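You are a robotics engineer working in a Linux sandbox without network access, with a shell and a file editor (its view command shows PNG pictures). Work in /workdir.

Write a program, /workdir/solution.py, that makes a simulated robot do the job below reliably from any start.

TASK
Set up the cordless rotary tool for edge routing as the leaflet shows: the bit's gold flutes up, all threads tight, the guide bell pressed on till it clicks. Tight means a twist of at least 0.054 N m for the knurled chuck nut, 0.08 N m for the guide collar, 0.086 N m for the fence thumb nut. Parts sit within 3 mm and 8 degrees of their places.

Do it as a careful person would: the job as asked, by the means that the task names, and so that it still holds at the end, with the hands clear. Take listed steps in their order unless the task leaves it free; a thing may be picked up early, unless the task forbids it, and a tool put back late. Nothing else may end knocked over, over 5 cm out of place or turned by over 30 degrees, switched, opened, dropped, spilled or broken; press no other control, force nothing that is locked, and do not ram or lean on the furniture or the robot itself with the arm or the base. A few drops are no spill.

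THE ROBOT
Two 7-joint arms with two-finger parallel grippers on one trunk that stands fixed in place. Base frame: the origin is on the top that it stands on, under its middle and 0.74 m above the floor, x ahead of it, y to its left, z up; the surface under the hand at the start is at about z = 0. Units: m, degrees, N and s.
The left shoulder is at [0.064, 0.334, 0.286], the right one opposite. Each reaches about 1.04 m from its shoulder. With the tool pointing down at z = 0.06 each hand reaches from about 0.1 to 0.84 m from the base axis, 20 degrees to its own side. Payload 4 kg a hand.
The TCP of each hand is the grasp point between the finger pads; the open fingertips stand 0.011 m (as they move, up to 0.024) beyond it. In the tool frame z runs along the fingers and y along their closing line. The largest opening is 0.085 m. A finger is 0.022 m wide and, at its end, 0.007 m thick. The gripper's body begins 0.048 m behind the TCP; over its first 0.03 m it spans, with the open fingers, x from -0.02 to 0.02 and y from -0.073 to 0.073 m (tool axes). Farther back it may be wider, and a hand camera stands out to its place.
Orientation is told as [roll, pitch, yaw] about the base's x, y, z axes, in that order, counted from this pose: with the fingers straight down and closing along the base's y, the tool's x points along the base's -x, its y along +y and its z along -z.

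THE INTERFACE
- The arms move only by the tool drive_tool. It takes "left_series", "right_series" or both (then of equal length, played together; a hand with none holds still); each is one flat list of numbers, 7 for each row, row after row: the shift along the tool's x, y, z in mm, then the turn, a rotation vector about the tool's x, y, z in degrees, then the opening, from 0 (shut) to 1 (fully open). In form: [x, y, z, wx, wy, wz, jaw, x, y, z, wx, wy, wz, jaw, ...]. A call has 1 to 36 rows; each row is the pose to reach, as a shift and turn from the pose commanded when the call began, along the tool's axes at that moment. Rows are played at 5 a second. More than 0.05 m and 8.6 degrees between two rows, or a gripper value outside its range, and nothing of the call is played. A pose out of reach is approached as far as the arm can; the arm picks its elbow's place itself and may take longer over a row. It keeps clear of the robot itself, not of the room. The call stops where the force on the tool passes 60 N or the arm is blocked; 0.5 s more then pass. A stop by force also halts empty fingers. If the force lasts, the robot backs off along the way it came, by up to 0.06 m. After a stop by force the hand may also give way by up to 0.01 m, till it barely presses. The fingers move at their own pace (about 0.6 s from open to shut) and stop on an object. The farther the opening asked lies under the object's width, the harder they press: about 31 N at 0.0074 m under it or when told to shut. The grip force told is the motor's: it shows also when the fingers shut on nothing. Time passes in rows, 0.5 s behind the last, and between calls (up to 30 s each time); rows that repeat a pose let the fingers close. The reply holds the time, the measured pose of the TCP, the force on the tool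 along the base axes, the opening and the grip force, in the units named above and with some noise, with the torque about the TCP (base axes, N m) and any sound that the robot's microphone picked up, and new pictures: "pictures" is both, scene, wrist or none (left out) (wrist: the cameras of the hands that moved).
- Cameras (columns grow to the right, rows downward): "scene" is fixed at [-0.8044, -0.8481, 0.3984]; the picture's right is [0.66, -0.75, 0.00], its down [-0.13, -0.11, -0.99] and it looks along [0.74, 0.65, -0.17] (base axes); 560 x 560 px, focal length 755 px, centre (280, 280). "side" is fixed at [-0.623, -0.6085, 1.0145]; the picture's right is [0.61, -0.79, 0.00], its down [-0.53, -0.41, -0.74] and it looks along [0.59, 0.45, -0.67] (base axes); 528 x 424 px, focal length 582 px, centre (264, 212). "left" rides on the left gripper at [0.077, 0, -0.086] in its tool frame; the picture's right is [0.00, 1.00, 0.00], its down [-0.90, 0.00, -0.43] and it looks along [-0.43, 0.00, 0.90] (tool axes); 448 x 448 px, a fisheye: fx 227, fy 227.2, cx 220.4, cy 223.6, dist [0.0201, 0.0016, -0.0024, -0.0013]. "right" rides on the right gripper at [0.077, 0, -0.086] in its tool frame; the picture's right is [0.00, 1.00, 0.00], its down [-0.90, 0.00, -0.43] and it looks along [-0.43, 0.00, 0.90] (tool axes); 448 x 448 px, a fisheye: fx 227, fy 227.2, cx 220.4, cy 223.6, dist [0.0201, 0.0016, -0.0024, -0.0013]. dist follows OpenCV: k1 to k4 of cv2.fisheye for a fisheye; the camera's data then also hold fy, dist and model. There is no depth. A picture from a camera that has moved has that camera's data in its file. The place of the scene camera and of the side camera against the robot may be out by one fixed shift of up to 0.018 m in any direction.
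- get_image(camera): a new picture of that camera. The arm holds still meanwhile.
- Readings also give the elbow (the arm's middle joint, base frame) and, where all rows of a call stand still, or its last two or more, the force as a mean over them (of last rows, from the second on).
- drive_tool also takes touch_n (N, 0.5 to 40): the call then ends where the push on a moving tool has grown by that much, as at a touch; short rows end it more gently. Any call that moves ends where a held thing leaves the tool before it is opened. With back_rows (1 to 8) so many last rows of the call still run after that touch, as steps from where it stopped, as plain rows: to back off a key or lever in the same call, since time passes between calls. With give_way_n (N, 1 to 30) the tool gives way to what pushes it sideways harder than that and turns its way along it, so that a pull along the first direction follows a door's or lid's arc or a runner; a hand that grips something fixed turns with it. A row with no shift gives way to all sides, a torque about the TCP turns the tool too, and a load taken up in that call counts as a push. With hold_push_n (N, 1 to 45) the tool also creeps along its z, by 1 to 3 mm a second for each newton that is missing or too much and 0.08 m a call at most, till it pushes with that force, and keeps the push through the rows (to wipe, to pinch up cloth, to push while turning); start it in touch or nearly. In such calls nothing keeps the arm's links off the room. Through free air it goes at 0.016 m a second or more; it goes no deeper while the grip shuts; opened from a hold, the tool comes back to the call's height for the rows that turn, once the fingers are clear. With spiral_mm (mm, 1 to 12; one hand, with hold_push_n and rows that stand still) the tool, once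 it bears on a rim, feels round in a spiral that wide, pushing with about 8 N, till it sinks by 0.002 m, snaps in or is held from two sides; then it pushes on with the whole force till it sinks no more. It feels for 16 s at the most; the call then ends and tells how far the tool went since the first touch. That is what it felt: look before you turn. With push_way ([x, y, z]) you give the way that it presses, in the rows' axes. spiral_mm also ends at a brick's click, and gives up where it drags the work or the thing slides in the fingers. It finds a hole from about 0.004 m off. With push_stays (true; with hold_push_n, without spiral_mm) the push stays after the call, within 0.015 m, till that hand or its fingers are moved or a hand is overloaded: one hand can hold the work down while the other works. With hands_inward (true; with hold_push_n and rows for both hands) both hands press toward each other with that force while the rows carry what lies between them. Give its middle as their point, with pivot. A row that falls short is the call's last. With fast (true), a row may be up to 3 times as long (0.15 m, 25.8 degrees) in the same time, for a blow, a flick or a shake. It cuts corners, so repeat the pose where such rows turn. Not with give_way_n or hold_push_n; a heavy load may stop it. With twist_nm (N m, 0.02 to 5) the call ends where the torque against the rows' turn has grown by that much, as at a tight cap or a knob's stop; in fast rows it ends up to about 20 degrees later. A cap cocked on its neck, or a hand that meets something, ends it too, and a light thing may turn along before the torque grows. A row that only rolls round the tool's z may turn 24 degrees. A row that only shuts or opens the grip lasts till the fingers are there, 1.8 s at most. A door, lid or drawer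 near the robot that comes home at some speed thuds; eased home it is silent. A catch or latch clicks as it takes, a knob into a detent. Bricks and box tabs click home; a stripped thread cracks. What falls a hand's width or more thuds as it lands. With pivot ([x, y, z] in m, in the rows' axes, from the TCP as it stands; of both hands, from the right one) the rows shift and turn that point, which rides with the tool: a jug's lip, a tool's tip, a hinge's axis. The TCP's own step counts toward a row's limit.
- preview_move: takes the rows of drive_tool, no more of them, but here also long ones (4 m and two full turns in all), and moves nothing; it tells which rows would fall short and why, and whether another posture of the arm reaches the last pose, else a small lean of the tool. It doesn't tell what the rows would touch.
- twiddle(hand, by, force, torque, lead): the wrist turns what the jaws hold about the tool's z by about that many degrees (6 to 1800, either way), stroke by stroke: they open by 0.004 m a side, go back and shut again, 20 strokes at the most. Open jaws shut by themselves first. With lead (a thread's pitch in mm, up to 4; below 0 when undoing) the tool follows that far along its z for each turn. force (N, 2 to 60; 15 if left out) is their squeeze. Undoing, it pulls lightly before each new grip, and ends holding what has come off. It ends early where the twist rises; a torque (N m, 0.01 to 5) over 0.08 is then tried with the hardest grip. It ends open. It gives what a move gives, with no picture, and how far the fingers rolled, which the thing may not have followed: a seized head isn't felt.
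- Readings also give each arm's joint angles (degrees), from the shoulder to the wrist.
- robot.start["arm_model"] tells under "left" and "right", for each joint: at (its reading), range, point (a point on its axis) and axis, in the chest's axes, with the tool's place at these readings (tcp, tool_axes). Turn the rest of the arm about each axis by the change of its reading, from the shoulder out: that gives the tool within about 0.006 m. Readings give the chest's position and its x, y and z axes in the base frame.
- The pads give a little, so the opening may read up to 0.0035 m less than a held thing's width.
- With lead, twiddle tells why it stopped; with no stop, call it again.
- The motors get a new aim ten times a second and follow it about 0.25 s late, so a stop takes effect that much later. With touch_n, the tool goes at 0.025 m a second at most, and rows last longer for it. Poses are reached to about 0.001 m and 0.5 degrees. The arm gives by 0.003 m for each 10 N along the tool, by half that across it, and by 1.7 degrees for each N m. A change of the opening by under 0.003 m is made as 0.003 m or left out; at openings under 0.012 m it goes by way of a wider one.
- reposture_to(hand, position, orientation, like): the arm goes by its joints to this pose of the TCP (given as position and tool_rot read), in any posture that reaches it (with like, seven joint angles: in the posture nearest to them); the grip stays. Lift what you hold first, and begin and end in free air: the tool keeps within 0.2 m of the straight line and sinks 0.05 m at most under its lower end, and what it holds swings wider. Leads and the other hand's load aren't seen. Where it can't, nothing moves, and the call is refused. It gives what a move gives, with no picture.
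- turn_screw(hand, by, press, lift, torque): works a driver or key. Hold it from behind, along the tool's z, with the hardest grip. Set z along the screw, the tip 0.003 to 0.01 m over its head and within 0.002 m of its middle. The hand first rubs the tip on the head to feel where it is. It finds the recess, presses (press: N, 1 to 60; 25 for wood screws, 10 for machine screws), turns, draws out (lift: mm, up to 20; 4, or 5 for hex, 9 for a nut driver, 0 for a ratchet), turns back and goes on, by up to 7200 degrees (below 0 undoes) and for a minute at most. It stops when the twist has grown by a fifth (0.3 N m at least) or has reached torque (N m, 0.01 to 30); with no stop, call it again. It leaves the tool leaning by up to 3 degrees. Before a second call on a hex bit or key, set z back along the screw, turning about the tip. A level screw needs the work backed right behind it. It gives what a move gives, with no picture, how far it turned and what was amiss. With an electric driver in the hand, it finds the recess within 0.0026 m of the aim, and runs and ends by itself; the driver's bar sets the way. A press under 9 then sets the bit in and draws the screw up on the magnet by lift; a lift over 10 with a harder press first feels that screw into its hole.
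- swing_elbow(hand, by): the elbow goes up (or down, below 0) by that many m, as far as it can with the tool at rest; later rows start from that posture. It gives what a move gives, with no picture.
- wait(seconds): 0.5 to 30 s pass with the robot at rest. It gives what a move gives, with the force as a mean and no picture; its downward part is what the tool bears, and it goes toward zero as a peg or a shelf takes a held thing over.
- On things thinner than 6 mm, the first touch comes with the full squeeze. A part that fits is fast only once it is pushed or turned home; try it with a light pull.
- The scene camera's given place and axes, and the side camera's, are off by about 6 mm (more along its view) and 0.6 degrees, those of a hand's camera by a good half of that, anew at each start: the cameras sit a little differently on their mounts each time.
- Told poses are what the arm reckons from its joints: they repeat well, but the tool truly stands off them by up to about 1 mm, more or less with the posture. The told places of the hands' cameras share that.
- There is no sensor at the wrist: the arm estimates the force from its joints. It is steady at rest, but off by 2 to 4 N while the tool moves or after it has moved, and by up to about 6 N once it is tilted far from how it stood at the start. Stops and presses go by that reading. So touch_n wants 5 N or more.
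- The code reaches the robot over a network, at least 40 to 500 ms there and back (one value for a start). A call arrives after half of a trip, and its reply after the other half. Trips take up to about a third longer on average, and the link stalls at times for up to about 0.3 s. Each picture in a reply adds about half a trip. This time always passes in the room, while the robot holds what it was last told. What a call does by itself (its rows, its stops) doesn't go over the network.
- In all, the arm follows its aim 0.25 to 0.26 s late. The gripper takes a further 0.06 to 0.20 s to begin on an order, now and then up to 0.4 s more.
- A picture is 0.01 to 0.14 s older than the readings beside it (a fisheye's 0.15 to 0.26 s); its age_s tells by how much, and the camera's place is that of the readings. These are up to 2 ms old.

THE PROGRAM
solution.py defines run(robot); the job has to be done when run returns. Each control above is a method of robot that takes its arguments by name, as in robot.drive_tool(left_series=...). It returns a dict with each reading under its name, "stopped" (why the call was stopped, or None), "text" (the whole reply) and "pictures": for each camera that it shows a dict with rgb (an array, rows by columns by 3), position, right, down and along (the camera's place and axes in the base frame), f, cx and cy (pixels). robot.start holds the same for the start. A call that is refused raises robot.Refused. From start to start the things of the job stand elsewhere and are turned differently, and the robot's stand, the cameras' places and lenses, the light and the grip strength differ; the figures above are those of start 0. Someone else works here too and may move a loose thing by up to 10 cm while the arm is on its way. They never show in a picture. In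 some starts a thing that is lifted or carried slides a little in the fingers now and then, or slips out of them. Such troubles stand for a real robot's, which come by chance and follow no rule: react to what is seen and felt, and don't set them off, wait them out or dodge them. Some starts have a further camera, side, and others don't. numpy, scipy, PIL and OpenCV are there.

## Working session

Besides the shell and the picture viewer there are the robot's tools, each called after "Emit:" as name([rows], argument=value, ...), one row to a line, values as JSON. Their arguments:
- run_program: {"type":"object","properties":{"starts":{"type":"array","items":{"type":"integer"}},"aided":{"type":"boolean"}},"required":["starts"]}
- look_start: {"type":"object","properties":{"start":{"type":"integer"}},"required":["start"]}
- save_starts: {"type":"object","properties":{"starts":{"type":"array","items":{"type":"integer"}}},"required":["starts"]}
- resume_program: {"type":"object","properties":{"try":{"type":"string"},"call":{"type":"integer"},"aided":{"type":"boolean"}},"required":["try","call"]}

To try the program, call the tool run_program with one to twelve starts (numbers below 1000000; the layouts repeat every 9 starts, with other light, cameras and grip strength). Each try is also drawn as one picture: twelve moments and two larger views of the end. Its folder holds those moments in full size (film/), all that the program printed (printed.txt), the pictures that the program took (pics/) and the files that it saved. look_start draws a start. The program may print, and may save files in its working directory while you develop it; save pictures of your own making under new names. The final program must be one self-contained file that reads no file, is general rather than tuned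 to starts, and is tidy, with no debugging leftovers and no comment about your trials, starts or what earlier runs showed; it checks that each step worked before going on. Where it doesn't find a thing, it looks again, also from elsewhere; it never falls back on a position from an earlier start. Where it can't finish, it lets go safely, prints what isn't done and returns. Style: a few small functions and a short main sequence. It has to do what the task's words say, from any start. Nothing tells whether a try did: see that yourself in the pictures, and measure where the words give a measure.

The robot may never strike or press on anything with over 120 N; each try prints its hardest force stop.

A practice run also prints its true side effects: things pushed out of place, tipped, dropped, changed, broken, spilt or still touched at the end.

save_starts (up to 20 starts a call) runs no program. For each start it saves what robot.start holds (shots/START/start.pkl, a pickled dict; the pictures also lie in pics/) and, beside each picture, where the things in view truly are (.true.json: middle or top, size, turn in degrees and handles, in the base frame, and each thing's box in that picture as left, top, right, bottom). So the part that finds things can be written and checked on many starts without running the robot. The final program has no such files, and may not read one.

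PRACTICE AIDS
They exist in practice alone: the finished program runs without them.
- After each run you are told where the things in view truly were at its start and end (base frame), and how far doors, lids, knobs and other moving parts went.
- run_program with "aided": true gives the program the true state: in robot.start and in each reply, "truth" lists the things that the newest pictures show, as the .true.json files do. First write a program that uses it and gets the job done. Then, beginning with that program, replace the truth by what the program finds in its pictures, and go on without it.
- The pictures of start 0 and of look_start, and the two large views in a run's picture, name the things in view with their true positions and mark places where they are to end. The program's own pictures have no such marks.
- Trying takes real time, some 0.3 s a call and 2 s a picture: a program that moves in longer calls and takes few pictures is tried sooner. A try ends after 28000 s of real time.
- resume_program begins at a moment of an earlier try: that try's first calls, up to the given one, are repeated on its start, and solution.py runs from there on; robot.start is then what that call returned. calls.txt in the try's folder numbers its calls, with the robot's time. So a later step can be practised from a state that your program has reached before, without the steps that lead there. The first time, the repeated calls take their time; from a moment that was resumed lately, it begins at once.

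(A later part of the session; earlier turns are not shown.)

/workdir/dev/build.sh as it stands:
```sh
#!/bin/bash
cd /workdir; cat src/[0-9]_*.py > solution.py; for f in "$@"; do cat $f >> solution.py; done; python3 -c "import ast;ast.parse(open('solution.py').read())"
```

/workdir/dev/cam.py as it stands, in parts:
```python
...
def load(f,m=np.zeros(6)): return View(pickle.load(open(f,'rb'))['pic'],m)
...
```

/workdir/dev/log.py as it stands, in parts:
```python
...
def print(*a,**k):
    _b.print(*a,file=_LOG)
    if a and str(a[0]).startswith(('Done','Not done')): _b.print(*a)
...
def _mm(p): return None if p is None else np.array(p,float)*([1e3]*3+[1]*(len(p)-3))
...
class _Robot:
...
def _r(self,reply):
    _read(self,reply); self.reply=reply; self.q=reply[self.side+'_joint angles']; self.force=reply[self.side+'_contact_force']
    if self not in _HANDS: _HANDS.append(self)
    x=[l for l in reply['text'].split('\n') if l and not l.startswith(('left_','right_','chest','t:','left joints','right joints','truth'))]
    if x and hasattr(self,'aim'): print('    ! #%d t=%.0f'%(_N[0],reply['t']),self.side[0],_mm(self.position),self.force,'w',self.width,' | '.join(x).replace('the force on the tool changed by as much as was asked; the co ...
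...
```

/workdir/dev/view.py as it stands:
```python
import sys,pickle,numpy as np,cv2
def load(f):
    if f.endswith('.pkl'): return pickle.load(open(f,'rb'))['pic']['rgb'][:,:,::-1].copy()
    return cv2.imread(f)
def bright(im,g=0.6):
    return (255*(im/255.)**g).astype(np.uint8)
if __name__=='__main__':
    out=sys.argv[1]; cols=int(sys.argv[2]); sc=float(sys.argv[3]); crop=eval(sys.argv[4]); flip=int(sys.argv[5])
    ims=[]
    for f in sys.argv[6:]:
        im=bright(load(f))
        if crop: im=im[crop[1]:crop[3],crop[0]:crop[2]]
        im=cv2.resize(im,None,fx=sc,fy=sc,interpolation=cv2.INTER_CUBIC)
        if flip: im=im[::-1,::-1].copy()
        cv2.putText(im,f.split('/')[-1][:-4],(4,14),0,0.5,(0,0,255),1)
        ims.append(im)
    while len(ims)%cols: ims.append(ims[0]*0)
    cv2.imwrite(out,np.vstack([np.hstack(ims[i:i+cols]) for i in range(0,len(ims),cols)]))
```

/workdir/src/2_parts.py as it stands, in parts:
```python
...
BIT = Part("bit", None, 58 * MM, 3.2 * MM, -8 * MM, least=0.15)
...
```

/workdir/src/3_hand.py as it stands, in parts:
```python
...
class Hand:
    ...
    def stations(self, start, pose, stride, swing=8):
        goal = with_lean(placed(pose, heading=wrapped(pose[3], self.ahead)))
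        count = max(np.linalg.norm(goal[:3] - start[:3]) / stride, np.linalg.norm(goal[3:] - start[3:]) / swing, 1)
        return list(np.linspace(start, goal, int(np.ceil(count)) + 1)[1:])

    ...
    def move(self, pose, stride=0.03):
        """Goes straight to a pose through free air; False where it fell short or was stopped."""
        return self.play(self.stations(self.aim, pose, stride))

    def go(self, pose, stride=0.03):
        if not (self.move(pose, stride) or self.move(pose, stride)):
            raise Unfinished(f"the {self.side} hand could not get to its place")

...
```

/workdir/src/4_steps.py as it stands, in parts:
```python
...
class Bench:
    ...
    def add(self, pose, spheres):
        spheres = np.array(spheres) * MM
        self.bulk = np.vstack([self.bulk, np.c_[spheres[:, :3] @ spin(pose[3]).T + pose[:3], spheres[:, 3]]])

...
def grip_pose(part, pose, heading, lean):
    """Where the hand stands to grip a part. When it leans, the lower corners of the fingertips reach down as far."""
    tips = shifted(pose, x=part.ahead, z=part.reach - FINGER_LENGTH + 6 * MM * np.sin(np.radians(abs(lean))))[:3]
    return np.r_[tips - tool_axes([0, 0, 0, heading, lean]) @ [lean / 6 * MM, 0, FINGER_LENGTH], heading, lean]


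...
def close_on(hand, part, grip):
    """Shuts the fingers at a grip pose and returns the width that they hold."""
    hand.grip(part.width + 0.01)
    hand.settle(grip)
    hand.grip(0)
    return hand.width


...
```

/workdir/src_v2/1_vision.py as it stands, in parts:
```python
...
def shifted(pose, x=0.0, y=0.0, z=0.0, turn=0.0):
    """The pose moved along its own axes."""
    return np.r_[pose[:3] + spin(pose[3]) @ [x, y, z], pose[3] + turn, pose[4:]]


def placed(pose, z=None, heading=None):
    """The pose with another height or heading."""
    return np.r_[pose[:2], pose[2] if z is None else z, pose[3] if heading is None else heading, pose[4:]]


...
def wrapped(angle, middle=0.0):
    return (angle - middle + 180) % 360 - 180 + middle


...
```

```bash
cd /workdir && sed -n '/Step: bit/,$p' runs/028_start40/log.txt | cut -c1-200 | head -22; sed -n 120,140p runs/028_start40/calls.txt | tr '\n' ';'; ls runs/028_start40/*.state; for s in 20 25; do grep -E "^    q|rolled" runs/028_start$s/log.txt | cut -c1-150| head -10; done
```

```text
Step: bit
    spot #108 bit 2 [154.76 180.18  70.   180.  ] 0.31
  plan bit [154.76 180.18  62.   195.     0.  ] [160.0, 230.0]
    flutes [154.66 180.08  70.   180.  ] guess [154.76 180.18  70.   180.  ]
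  shows #123 bit True [154.66 180.08  70.   180.  ] [0.0852, 0.0133]
  settle #129 [154.66 180.08  62.   195.     0.  ] miss [ 0.04  0.22 -0.6 ] q [ 67  46 -22  89  21  49  99]
  shut 0.0032
    TRUE in hand fluted trimming bit [-0.44 -0.38 20.6 ] tilt 0 yaw -284.0 w 0.0032
  shows #133 bit True [154.42 180.3  100.   195.  ] [0.0852, 0.0032]
    ! #136 t=191 r [133.3  51.7 289.5] [0.7, 1.6, 0.8] w 0.0 heard: thud | stopped in row 6 (right hand): the held thing left the tool; the commanded pose is now the measured one
  SHORT [124.81   0.25 290.   180.     0.  ] [133.3  51.7 289.5] [57.0, 14.3, -27.9, 95.2, 7.0, 72.1, 97.9]
    TRUE moved fluted trimming bit [142.  76.  11.] yaw 168.0 tilt 97
Trying again: the bit slipped out of the fingers.
    spot #150 bit 2 [138.64   4.65  70.   180.  ] 0.08
    spot #158 bit 2 [273.26  20.25  70.   180.  ] 0.14
    spot #165 bit 2 [272.55  20.03  70.   180.  ] 0.14
    spot #172 bit 2 [264.16  22.34  70.   180.  ] 0.17
  plan bit [264.16  22.34  62.   135.     0.  ] [100.0, 170.0]
    TRUE moved edge guide leaflet [353. 119. 133.] yaw -90.0 tilt 0
    TRUE moved edge guide leaflet [354. 122. 133.] yaw -90.0 tilt 0
    flutes None guess [264.16  22.34  70.   180.  ]
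Trying again: the bit is not where it should be.
120 169.5 s drive_tool;121 170.5 s drive_tool;122 171.7 s wait;123 171.9 s get_image;124 176.1 s drive_tool;125 177.3 s drive_tool;126 178.2 s drive_tool;127 179.5 s drive_tool;128 180.8 s drive_tool;129 182.3 s drive_tool;130 183.6 s drive_tool;131 185.6 s drive_tool;132 186.8 s wait;133 187.1 s get_image;134 187.4 s preview_move;135 189.7 s drive_tool;136 191.3 s drive_tool;137 192.5 s drive_tool;138 193.6 s drive_tool;139 194.8 s wait;140 195.0 s get_image;runs/028_start40/s40.state
runs/028_start40/s98.state
    ! #202 t=318 r [125.4 -50.  188.2] [-0.2, -0.6, 0.1] w 0.0228 fingers rolled: 720.0 | strokes: 5
    q [ 57   8 -21 123   4  50 -81]
    ! #204 t=357 r [125.3 -50.2 188. ] [0.4, -0.9, 0.1] w 0.0228 fingers rolled: 351.0 | strokes: 4 | stopped: the twist at the wrist rose to the torq
    q [ 49   9 -31 123   6  49 -28]
    ! #206 t=368 r [125.1 -50.3 187.8] [0.2, -0.1, -0.7] w 0.0228 fingers rolled: 2.0 | strokes: 2 | stopped: the twist at the wrist rose to the torqu
    q [ 50   9 -30 123   6  49 -36]
    ! #265 t=503 r [125.  -49.7 178.1] [-0.2, -0.5, 1.1] w 0.0428 fingers rolled: 683.0 | strokes: 6 | stopped: the twist at the wrist rose to the tor
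    q [ 52  10 -28 124   7  47 -26]
    ! #267 t=516 r [125.6 -49.5 177. ] [-0.2, -1.2, -0.4] w 0.0445 fingers rolled: 2.0 | strokes: 2 | stopped: the twist at the wrist rose to the torq
    q [ 53  10 -27 124   6  47 -34]
    ! #206 t=331 r [124.8 -49.5 189.2] [0.3, -0.2, 1.0] w 0.0224 fingers rolled: 720.0 | strokes: 5
    q [ 64   8 -14 123   2  50 -79]
    ! #208 t=371 r [124.9 -50.  188.1] [-0.3, -0.1, -1.2] w 0.0228 fingers rolled: 351.0 | strokes: 4 | stopped: the twist at the wrist rose to the to
    q [ 52   8 -28 124   6  49 -25]
    ! #210 t=382 r [124.7 -50.5 187.5] [-0.1, -1.4, -0.4] w 0.0221 fingers rolled: 2.0 | strokes: 2 | stopped: the twist at the wrist rose to the torq
    q [ 52   8 -28 123   5  49 -27]
    ! #263 t=506 r [124.7 -50.6 177.4] [2.3, -0.3, 0.7] w 0.0422 fingers rolled: 682.0 | strokes: 6 | stopped: the twist at the wrist rose to the torq
    q [ 50  10 -30 124   6  47 -24]
    ! #265 t=518 r [125.4 -50.4 177.3] [-0.3, -0.2, -0.4] w 0.0446 fingers rolled: 2.0 | strokes: 2 | stopped: the twist at the wrist rose to the torq
    q [ 51  10 -29 125   7  47 -27]
```

View /workdir/runs/028_start40/film.png

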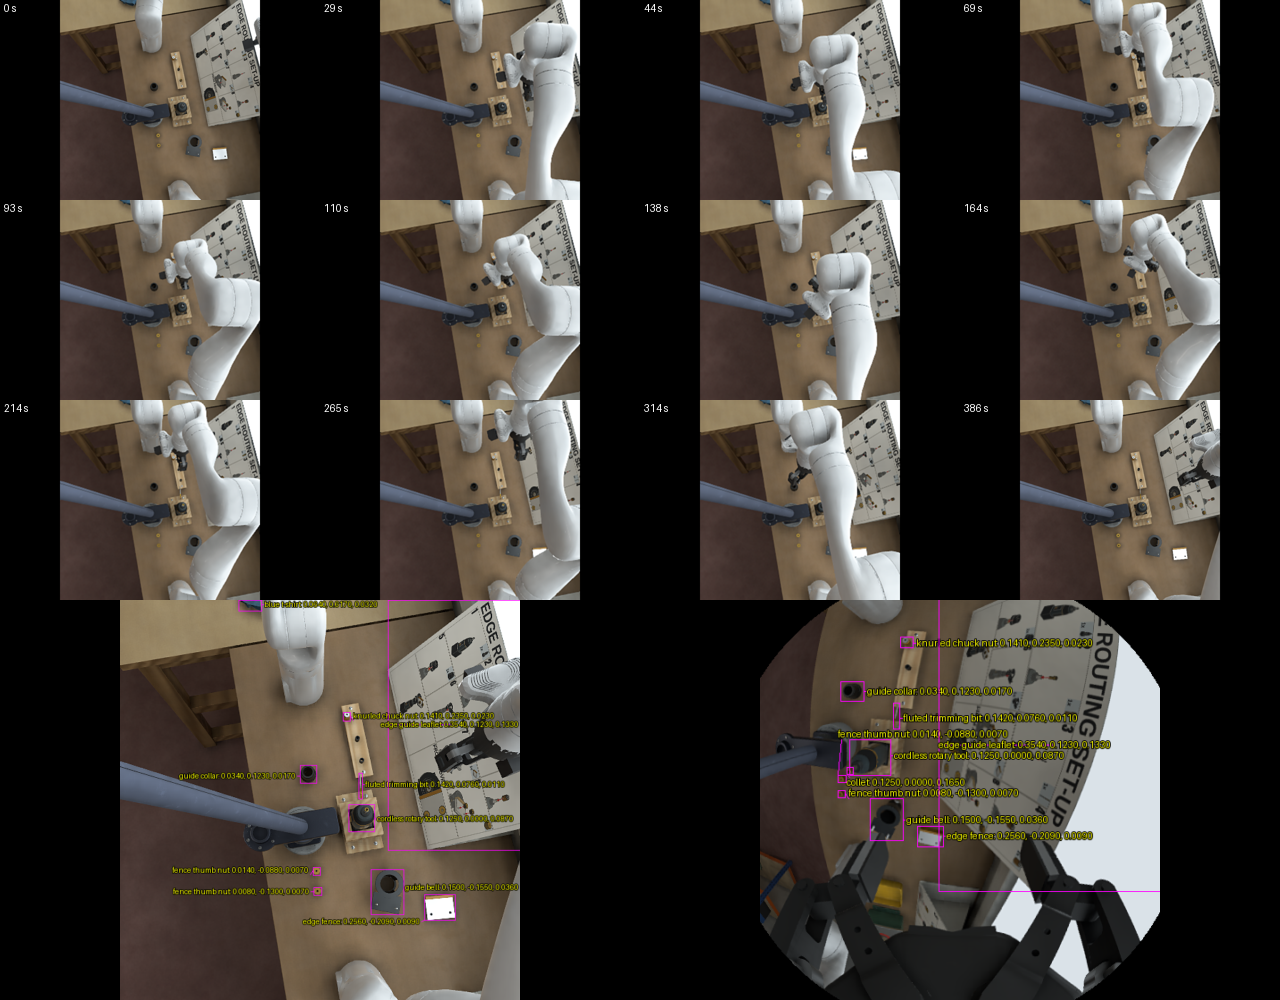

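```bash
cd /workdir && cat > dev/exp.py <<'E'

def run(robot):
    robot=_Robot(robot)
    left, right = Hand(robot, "left"), Hand(robot, "right")
    h=right
    import traceback
    def tr(i):
        r=robot._r.get_image(camera=h.side); t=r['truth']; t=t.get('things',t) if isinstance(t,dict) else t
        t=[t for t in t if 'bit' in t['name']]
        if t: t=t[0]; print('EV',i,h.reply['t'],_mm(h.position),h.width,h.axes.T@(t['centre']-h.position)*1e3,t['tilt'],wrapped(t['yaw']-h.aim[3]),h.reply['right_grasp_force'])
    try:
        h.jaw=h.width
        pose=np.array([.15466,.18008,.070+DZ,180])
        grip=grip_pose(BIT,pose,HEAD,0)
        h.go(grip,0.005)
        for hd in PROBE: close_on(h,BIT,grip_pose(BIT,pose,hd,0))
        close_on(h,BIT,grip)
        if JAW: h.grip(JAW)
        h.go(shifted(h.aim,z=0.03),0.005); tr(0)
        h.go(placed(h.aim,z=0.29)); tr(1)
        for s in h.stations(h.aim,np.array([.125,0,.29,180]),0.03):
            h.move(s); tr(2)
            if h.width<0.001: break
    except Exception: print(traceback.format_exc())
HEAD,DZ,JAW,PROBE=195,0,0,[150,165,180,210,225,240]
E
dev/build.sh dev/log.py dev/exp.py
```

```text
(no output)
```

Emit:
resume_program(try="028_start40", call=122, aided=true)

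```text
start 40: the program ran to its end; ended at 239 s after 56 calls; force stops 0; side effects: eg bit is still touched; picture: runs/029_start40/film.png
truly, at the start (base frame, m): collet middle [0.155, 0.13, 0.023], turned -90.0 degrees; fluted trimming bit middle [0.155, 0.18, 0.041], turned -90.0 degrees; edge fence middle [0.256, -0.209, 0.009], turned -95.0 degrees; knurled chuck nut middle [0.141, 0.235, 0.023], turned -90.0 degrees; guide collar middle [0.034, 0.123, 0.017], turned -96.0 degrees; guide bell middle [0.15, -0.155, 0.036], turned -111.0 degrees; fence thumb nut middle [0.008, -0.13, 0.007], turned -104.0 degrees; fence thumb nut middle [0.014, -0.088, 0.007], turned -81.0 degrees; edge guide leaflet middle [0.333, 0.119, 0.133], turned -91.0 degrees; cordless rotary tool middle [0.125, 0.0, 0.087], turned -90.0 degrees; sander leaflet middle [0.339, -0.6, 0.133], turned -90.0 degrees
truly, at the end (base frame, m): collet middle [0.125, 0.0, 0.165], turned -112.0 degrees; fluted trimming bit middle [0.126, 0.0, 0.268], turned -108.0 degrees; edge fence middle [0.256, -0.209, 0.009], turned -95.0 degrees; knurled chuck nut middle [0.141, 0.235, 0.023], turned -90.0 degrees; guide collar middle [0.034, 0.123, 0.017], turned -96.0 degrees; guide bell middle [0.15, -0.155, 0.036], turned -111.0 degrees; fence thumb nut middle [0.008, -0.13, 0.007], turned -104.0 degrees; fence thumb nut middle [0.014, -0.088, 0.007], turned -81.0 degrees; cordless rotary tool middle [0.125, 0.0, 0.087], turned -90.0 degrees; edge guide leaflet middle [0.333, 0.119, 0.133], turned -91.0 degrees; blue t-shirt middle [0.064, 0.617, 0.032], its own corners (two of the hem, then the upper outer ends) [[0.059, 0.696, 0.001], [0.069, 0.624, 0.001], [-0.034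, 0.567, 0.001], [0.141, 0.672, 0.001]], the middle of its top edge [0.042, 0.533, 0.005], 20% lying open
```

```bash
cd /workdir && grep -v settle runs/029_start40/log.txt | cut -c1-200
```

```text
  shut 0.0032
  shut 0.0032
  shut 0.0032
  shut 0.0032
  shut 0.0032
  shut 0.0032
  shut 0.0027
EV 0 226.7 [154.7 179.6  92.6] 0.0027 [-1.32  0.16 20.6 ] 2 72.0 35.2
EV 1 229.3 [154.  179.9 290.2] 0.0027 [-0.92 -0.09 21.2 ] 2 72.0 35.7
EV 2 230.6 [150.5 154.  290.4] 0.0027 [-1.32 -0.38 20.41] 2 72.14285714285711 35.7
EV 2 231.8 [146.1 128.2 290.1] 0.0027 [-0.74 -0.29 21.11] 2 72.28571428571428 35.8
EV 2 233.1 [142.7 102.5 289.5] 0.0027 [-1.29  0.37 20.5 ] 2 72.42857142857144 35.3
EV 2 234.3 [137.7  77.4 290.1] 0.0027 [-1.14 -0.58 21.11] 2 71.57142857142856 35.5
EV 2 235.6 [133.2  51.8 290.4] 0.0027 [-0.74  0.21 21.4 ] 2 72.71428571428572 36.0
EV 2 236.8 [129.   25.5 290. ] 0.0027 [-0.91  0.38 21.01] 2 71.85714285714289 35.5
EV 2 238.1 [124.7   0.  289.3] 0.0027 [-1.23  0.03 21.3 ] 2 72.0 35.5
```

```bash
cd /workdir && cat > dev/exp.py <<'E'

def run(robot):
    robot=_Robot(robot)
    left, right = Hand(robot, "left"), Hand(robot, "right")
    h=right
    import traceback
    def tr(i):
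        r=robot._r.get_image(camera=h.side); t=r['truth']; t=t.get('things',t) if isinstance(t,dict) else t
        t=[t for t in t if 'bit' in t['name']]
        if t: t=t[0]; print('EV',i,h.reply['t'],_mm(h.position),h.width,h.axes.T@(t['centre']-h.position)*1e3,t['tilt'],wrapped(t['yaw']-h.aim[3]),h.reply['right_grasp_force'])
    try:
        h.grip(JAW)
        h.go(shifted(h.aim,z=0.03),0.005); tr(0)
        h.go(placed(h.aim,z=ZZ)); tr(1)
        for s in h.stations(h.aim,np.array([.125,0,ZZ,180]),0.03):
            h.move(s); tr(2)
            if h.width<0.001: break
    except Exception: print(traceback.format_exc())
JAW,ZZ=0,0.29
E
dev/build.sh dev/log.py dev/exp.py
```

```text
(no output)
```

Emit:
resume_program(try="028_start40", call=129, aided=true)

```text
start 40: the program ran to its end; ended at 197 s after 19 calls; force stops 0; side effects: eg bit is still touched; picture: runs/030_start40/film.png
truly, at the start (base frame, m): collet middle [0.155, 0.13, 0.023], turned -90.0 degrees; fluted trimming bit middle [0.155, 0.18, 0.041], turned -90.0 degrees; edge fence middle [0.256, -0.209, 0.009], turned -95.0 degrees; knurled chuck nut middle [0.141, 0.235, 0.023], turned -90.0 degrees; guide collar middle [0.034, 0.123, 0.017], turned -96.0 degrees; guide bell middle [0.15, -0.155, 0.036], turned -111.0 degrees; fence thumb nut middle [0.008, -0.13, 0.007], turned -104.0 degrees; fence thumb nut middle [0.014, -0.088, 0.007], turned -81.0 degrees; edge guide leaflet middle [0.333, 0.119, 0.133], turned -91.0 degrees; cordless rotary tool middle [0.125, 0.0, 0.087], turned -90.0 degrees; sander leaflet middle [0.339, -0.6, 0.133], turned -90.0 degrees
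truly, at the end (base frame, m): collet middle [0.125, 0.0, 0.165], turned -112.0 degrees; fluted trimming bit middle [0.125, 0.0, 0.269], turned -104.0 degrees; edge fence middle [0.256, -0.209, 0.009], turned -95.0 degrees; knurled chuck nut middle [0.141, 0.235, 0.023], turned -90.0 degrees; guide collar middle [0.034, 0.123, 0.017], turned -96.0 degrees; guide bell middle [0.15, -0.155, 0.036], turned -111.0 degrees; fence thumb nut middle [0.008, -0.13, 0.007], turned -104.0 degrees; fence thumb nut middle [0.014, -0.088, 0.007], turned -81.0 degrees; cordless rotary tool middle [0.125, 0.0, 0.087], turned -90.0 degrees; edge guide leaflet middle [0.333, 0.119, 0.133], turned -91.0 degrees; blue t-shirt middle [0.064, 0.617, 0.032], its own corners (two of the hem, then the upper outer ends) [[0.059, 0.696, 0.001], [0.069, 0.624, 0.001], [-0.034, 0.567, 0.001], [0.141, 0.672, 0.001]], the middle of its top edge [0.042, 0.533, 0.005], 20% lying open
```

```bash
cd /workdir && grep -v settle runs/030_start40/log.txt | cut -c1-200
```

```text
  shut 0.0032
EV 0 185.4 [154.6 180.4  91.6] 0.0032 [-0.32 -0.45 20.6 ] 0 76.30000000000001 35.8
EV 1 188.0 [154.1 179.8 290.4] 0.0032 [-0.96  0.   21.4 ] 0 76.30000000000001 35.3
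EV 2 189.3 [150.5 154.5 290.3] 0.0032 [-0.3  -0.64 21.3 ] 0 76.39999999999998 35.7
EV 2 190.5 [146.5 129.  289.8] 0.0032 [-0.42 -0.05 20.8 ] 0 75.5 35.4
EV 2 191.8 [141.8 103.2 290.3] 0.0032 [-0.13 -0.16 20.3 ] 0 75.60000000000002 36.0
EV 2 193.0 [137.3  76.9 290.2] 0.0032 [-0.64 -0.02 20.2 ] 0 76.70000000000005 35.8
EV 2 194.3 [133.4  51.1 289.6] 0.0032 [ 0.44 -0.03 20.6 ] 0 76.80000000000001 35.6
EV 2 195.7 [129.4  25.5 290.6] 0.0032 [-0.51 -0.53 20.6 ] 0 75.89999999999998 35.8
EV 2 196.9 [124.8  -0.2 290.1] 0.0032 [-0.16  0.27 21.1 ] 0 76.0 35.9
```

```bash
cd /workdir && ls runs/028_start40/pics | head -20 | tr '\n' ' '; python3 - <<'E'
import glob
for s in (40,25,35):
    print(sorted(glob.glob('runs/028_start%d/pics/*right.png'%s))[1:5])
E
python3 dev/view.py /tmp/a.png 3 0.9 None 0 $(for s in 40 25 35; do ls runs/028_start$s/pics/*right.png | sed -n '3p'; done) $(for s in 40 25 35; do ls runs/028_start$s/pics/*right.png | sed -n '4p'; done)
```

```text
000_left.json 000_left.png 000_right.json 000_right.png 000_scene.json 000_scene.png 000_side.json 000_side.png 015_right.json 015_right.png 019_right.json 019_right.png 024_right.json 024_right.png 027_right.json 027_right.png 034_right.json 034_right.png 038_right.json 038_right.png ['runs/028_start40/pics/015_right.png', 'runs/028_start40/pics/019_right.png', 'runs/028_start40/pics/024_right.png', 'runs/028_start40/pics/027_right.png']
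['runs/028_start25/pics/015_right.png', 'runs/028_start25/pics/019_right.png', 'runs/028_start25/pics/023_right.png', 'runs/028_start25/pics/027_right.png']
['runs/028_start35/pics/015_right.png', 'runs/028_start35/pics/019_right.png', 'runs/028_start35/pics/023_right.png', 'runs/028_start35/pics/027_right.png']
```

View /tmp/a.png

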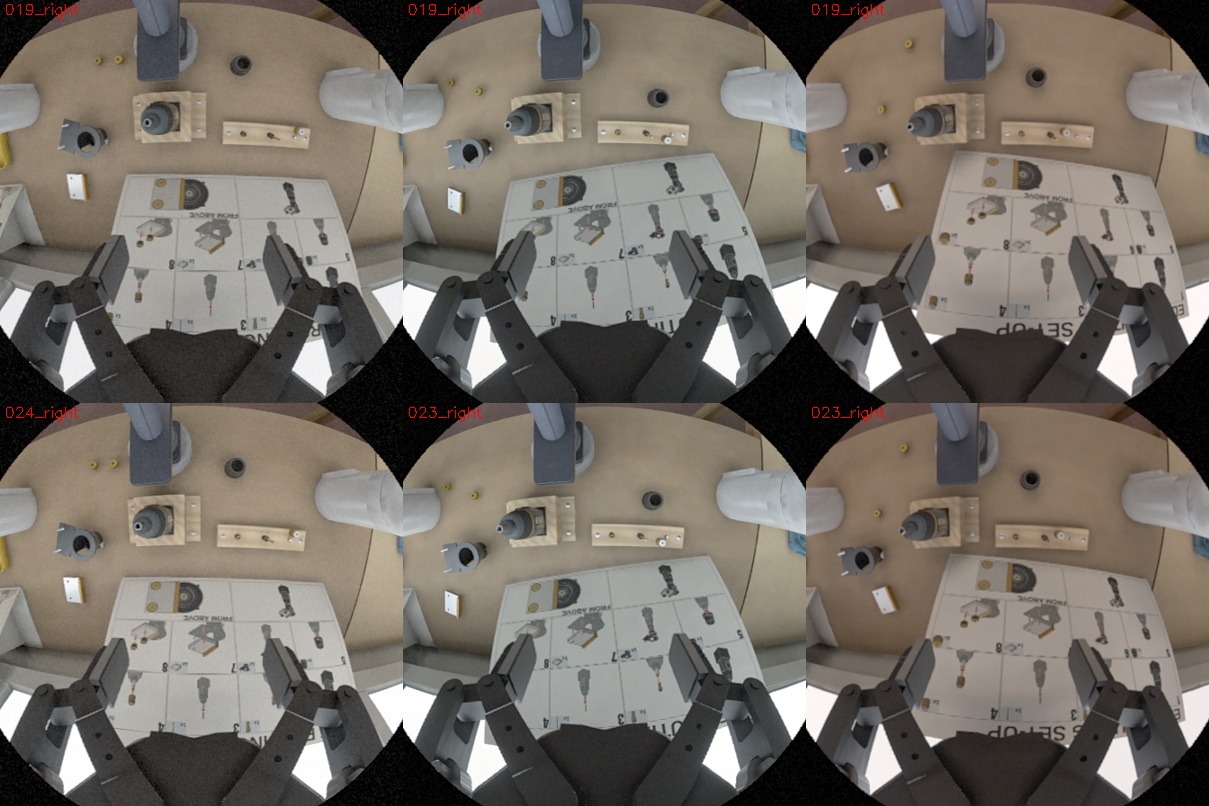

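```bash
cd /workdir && python3 - <<'E'
import json,glob
seen=set()
for f in sorted(glob.glob('shots/[0-3]/pics/*.true.json')+glob.glob('shots/[0-3]/*.true.json')):
    d=json.load(open(f)); d=d.get('things',d) if isinstance(d,dict) else d
    for t in d:
        if t['name'] not in seen: seen.add(t['name']); print(t)
E
cat runs/028_start40/pics/024_right.json | head -c 700
```

```text
{'name': 'collet', 'centre': [0.155, 0.08, 0.023], 'size': [0.007, 0.007, 0.02], 'yaw': -90.0, 'tilt': 0, 'foot_top_z': [0.013, 0.033], 'box': [290, 28, 299, 36]}
{'name': 'fluted trimming bit', 'centre': [0.155, 0.13, 0.041], 'size': [0.003, 0.003, 0.058], 'yaw': -90.0, 'tilt': 0, 'foot_top_z': [0.012, 0.07], 'box': [320, 24, 345, 45]}
{'name': 'edge fence', 'centre': [0.3, -0.306, 0.009], 'size': [0.048, 0.058, 0.017], 'yaw': -117.0, 'tilt': 0, 'foot_top_z': [0.0, 0.017], 'box': [46, 114, 80, 162]}
{'name': 'knurled chuck nut', 'centre': [0.166, 0.168, 0.023], 'size': [0.015, 0.015, 0.022], 'yaw': -89.0, 'tilt': 0, 'foot_top_z': [0.012, 0.034], 'box': [337, 42, 357, 61]}
{'name': 'guide collar', 'centre': [0.065, 0.132, 0.017], 'size': [0.033, 0.034, 0.033], 'yaw': -57.0, 'tilt': 0, 'foot_top_z': [0.0, 0.033], 'box': [300, -23, 344, 13]}
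{'name': 'guide bell', 'centre': [0.162, -0.203, 0.036], 'size': [0.085, 0.058, 0.072], 'yaw': -87.0, 'tilt': 0, 'foot_top_z': [0.0, 0.072], 'box': [51, 14, 140, 77]}
{'name': 'fence thumb nut', 'centre': [0.037, -0.115, 0.007], 'size': [0.016, 0.016, 0.014], 'yaw': -107.0, 'tilt': 0, 'foot_top_z': [0.0, 0.014], 'box': [154, -30, 170, -18]}
{'name': 'edge guide leaflet', 'centre': [0.311, 0.076, 0.133], 'size': [0.42, 0.193, 0.265], 'yaw': -97.0, 'tilt': 0, 'foot_top_z': [0.0, 0.265], 'box': [31, 83, 481, 280]}
{'name': 'cordless rotary tool', 'centre': [0.125, -0.05, 0.087], 'size': [0.046, 0.046, 0.161], 'yaw': -90.0, 'tilt': 0, 'foot_top_z': [0.006, 0.167], 'box': [166, -39, 219, 20]}
{'name': 'sander leaflet', 'centre': [0.339, -0.65, 0.133], 'size': [0.42, 0.193, 0.265], 'yaw': -90.0, 'tilt': 0, 'foot_top_z': [0.0, 0.265], 'box': [-42, 112, 44, 216]}
{'name': 'worn sanding sleeve', 'centre': [0.125, -0.74, 0.117], 'size': [0.036, 0.036, 0.059], 'yaw': -90.0, 'tilt': 0, 'foot_top_z': [0.087, 0.146]}
{'name': 'scrap tray', 'centre': [0.115, -0.52, 0.015], 'size': [0.11, 0.15, 0.03], 'yaw': -90.0, 'tilt': 0, 'foot_top_z': [0.0, 0.03], 'box': [-28, 17, 42, 119]}
{"position": [0.1129, 0.0596, 0.3754], "right": [0.0007, 1.0, 0.0006], "down": [0.9027, -0.0009, 0.4303], "along": [0.4304, 0.0003, -0.9027], "f": 227.0, "cx": 220.4, "cy": 223.6, "fy": 227.2, "dist": [0.0201, 0.0016, -0.0024, -0.0013], "model": "fisheye", "age_s": 0.223}
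```

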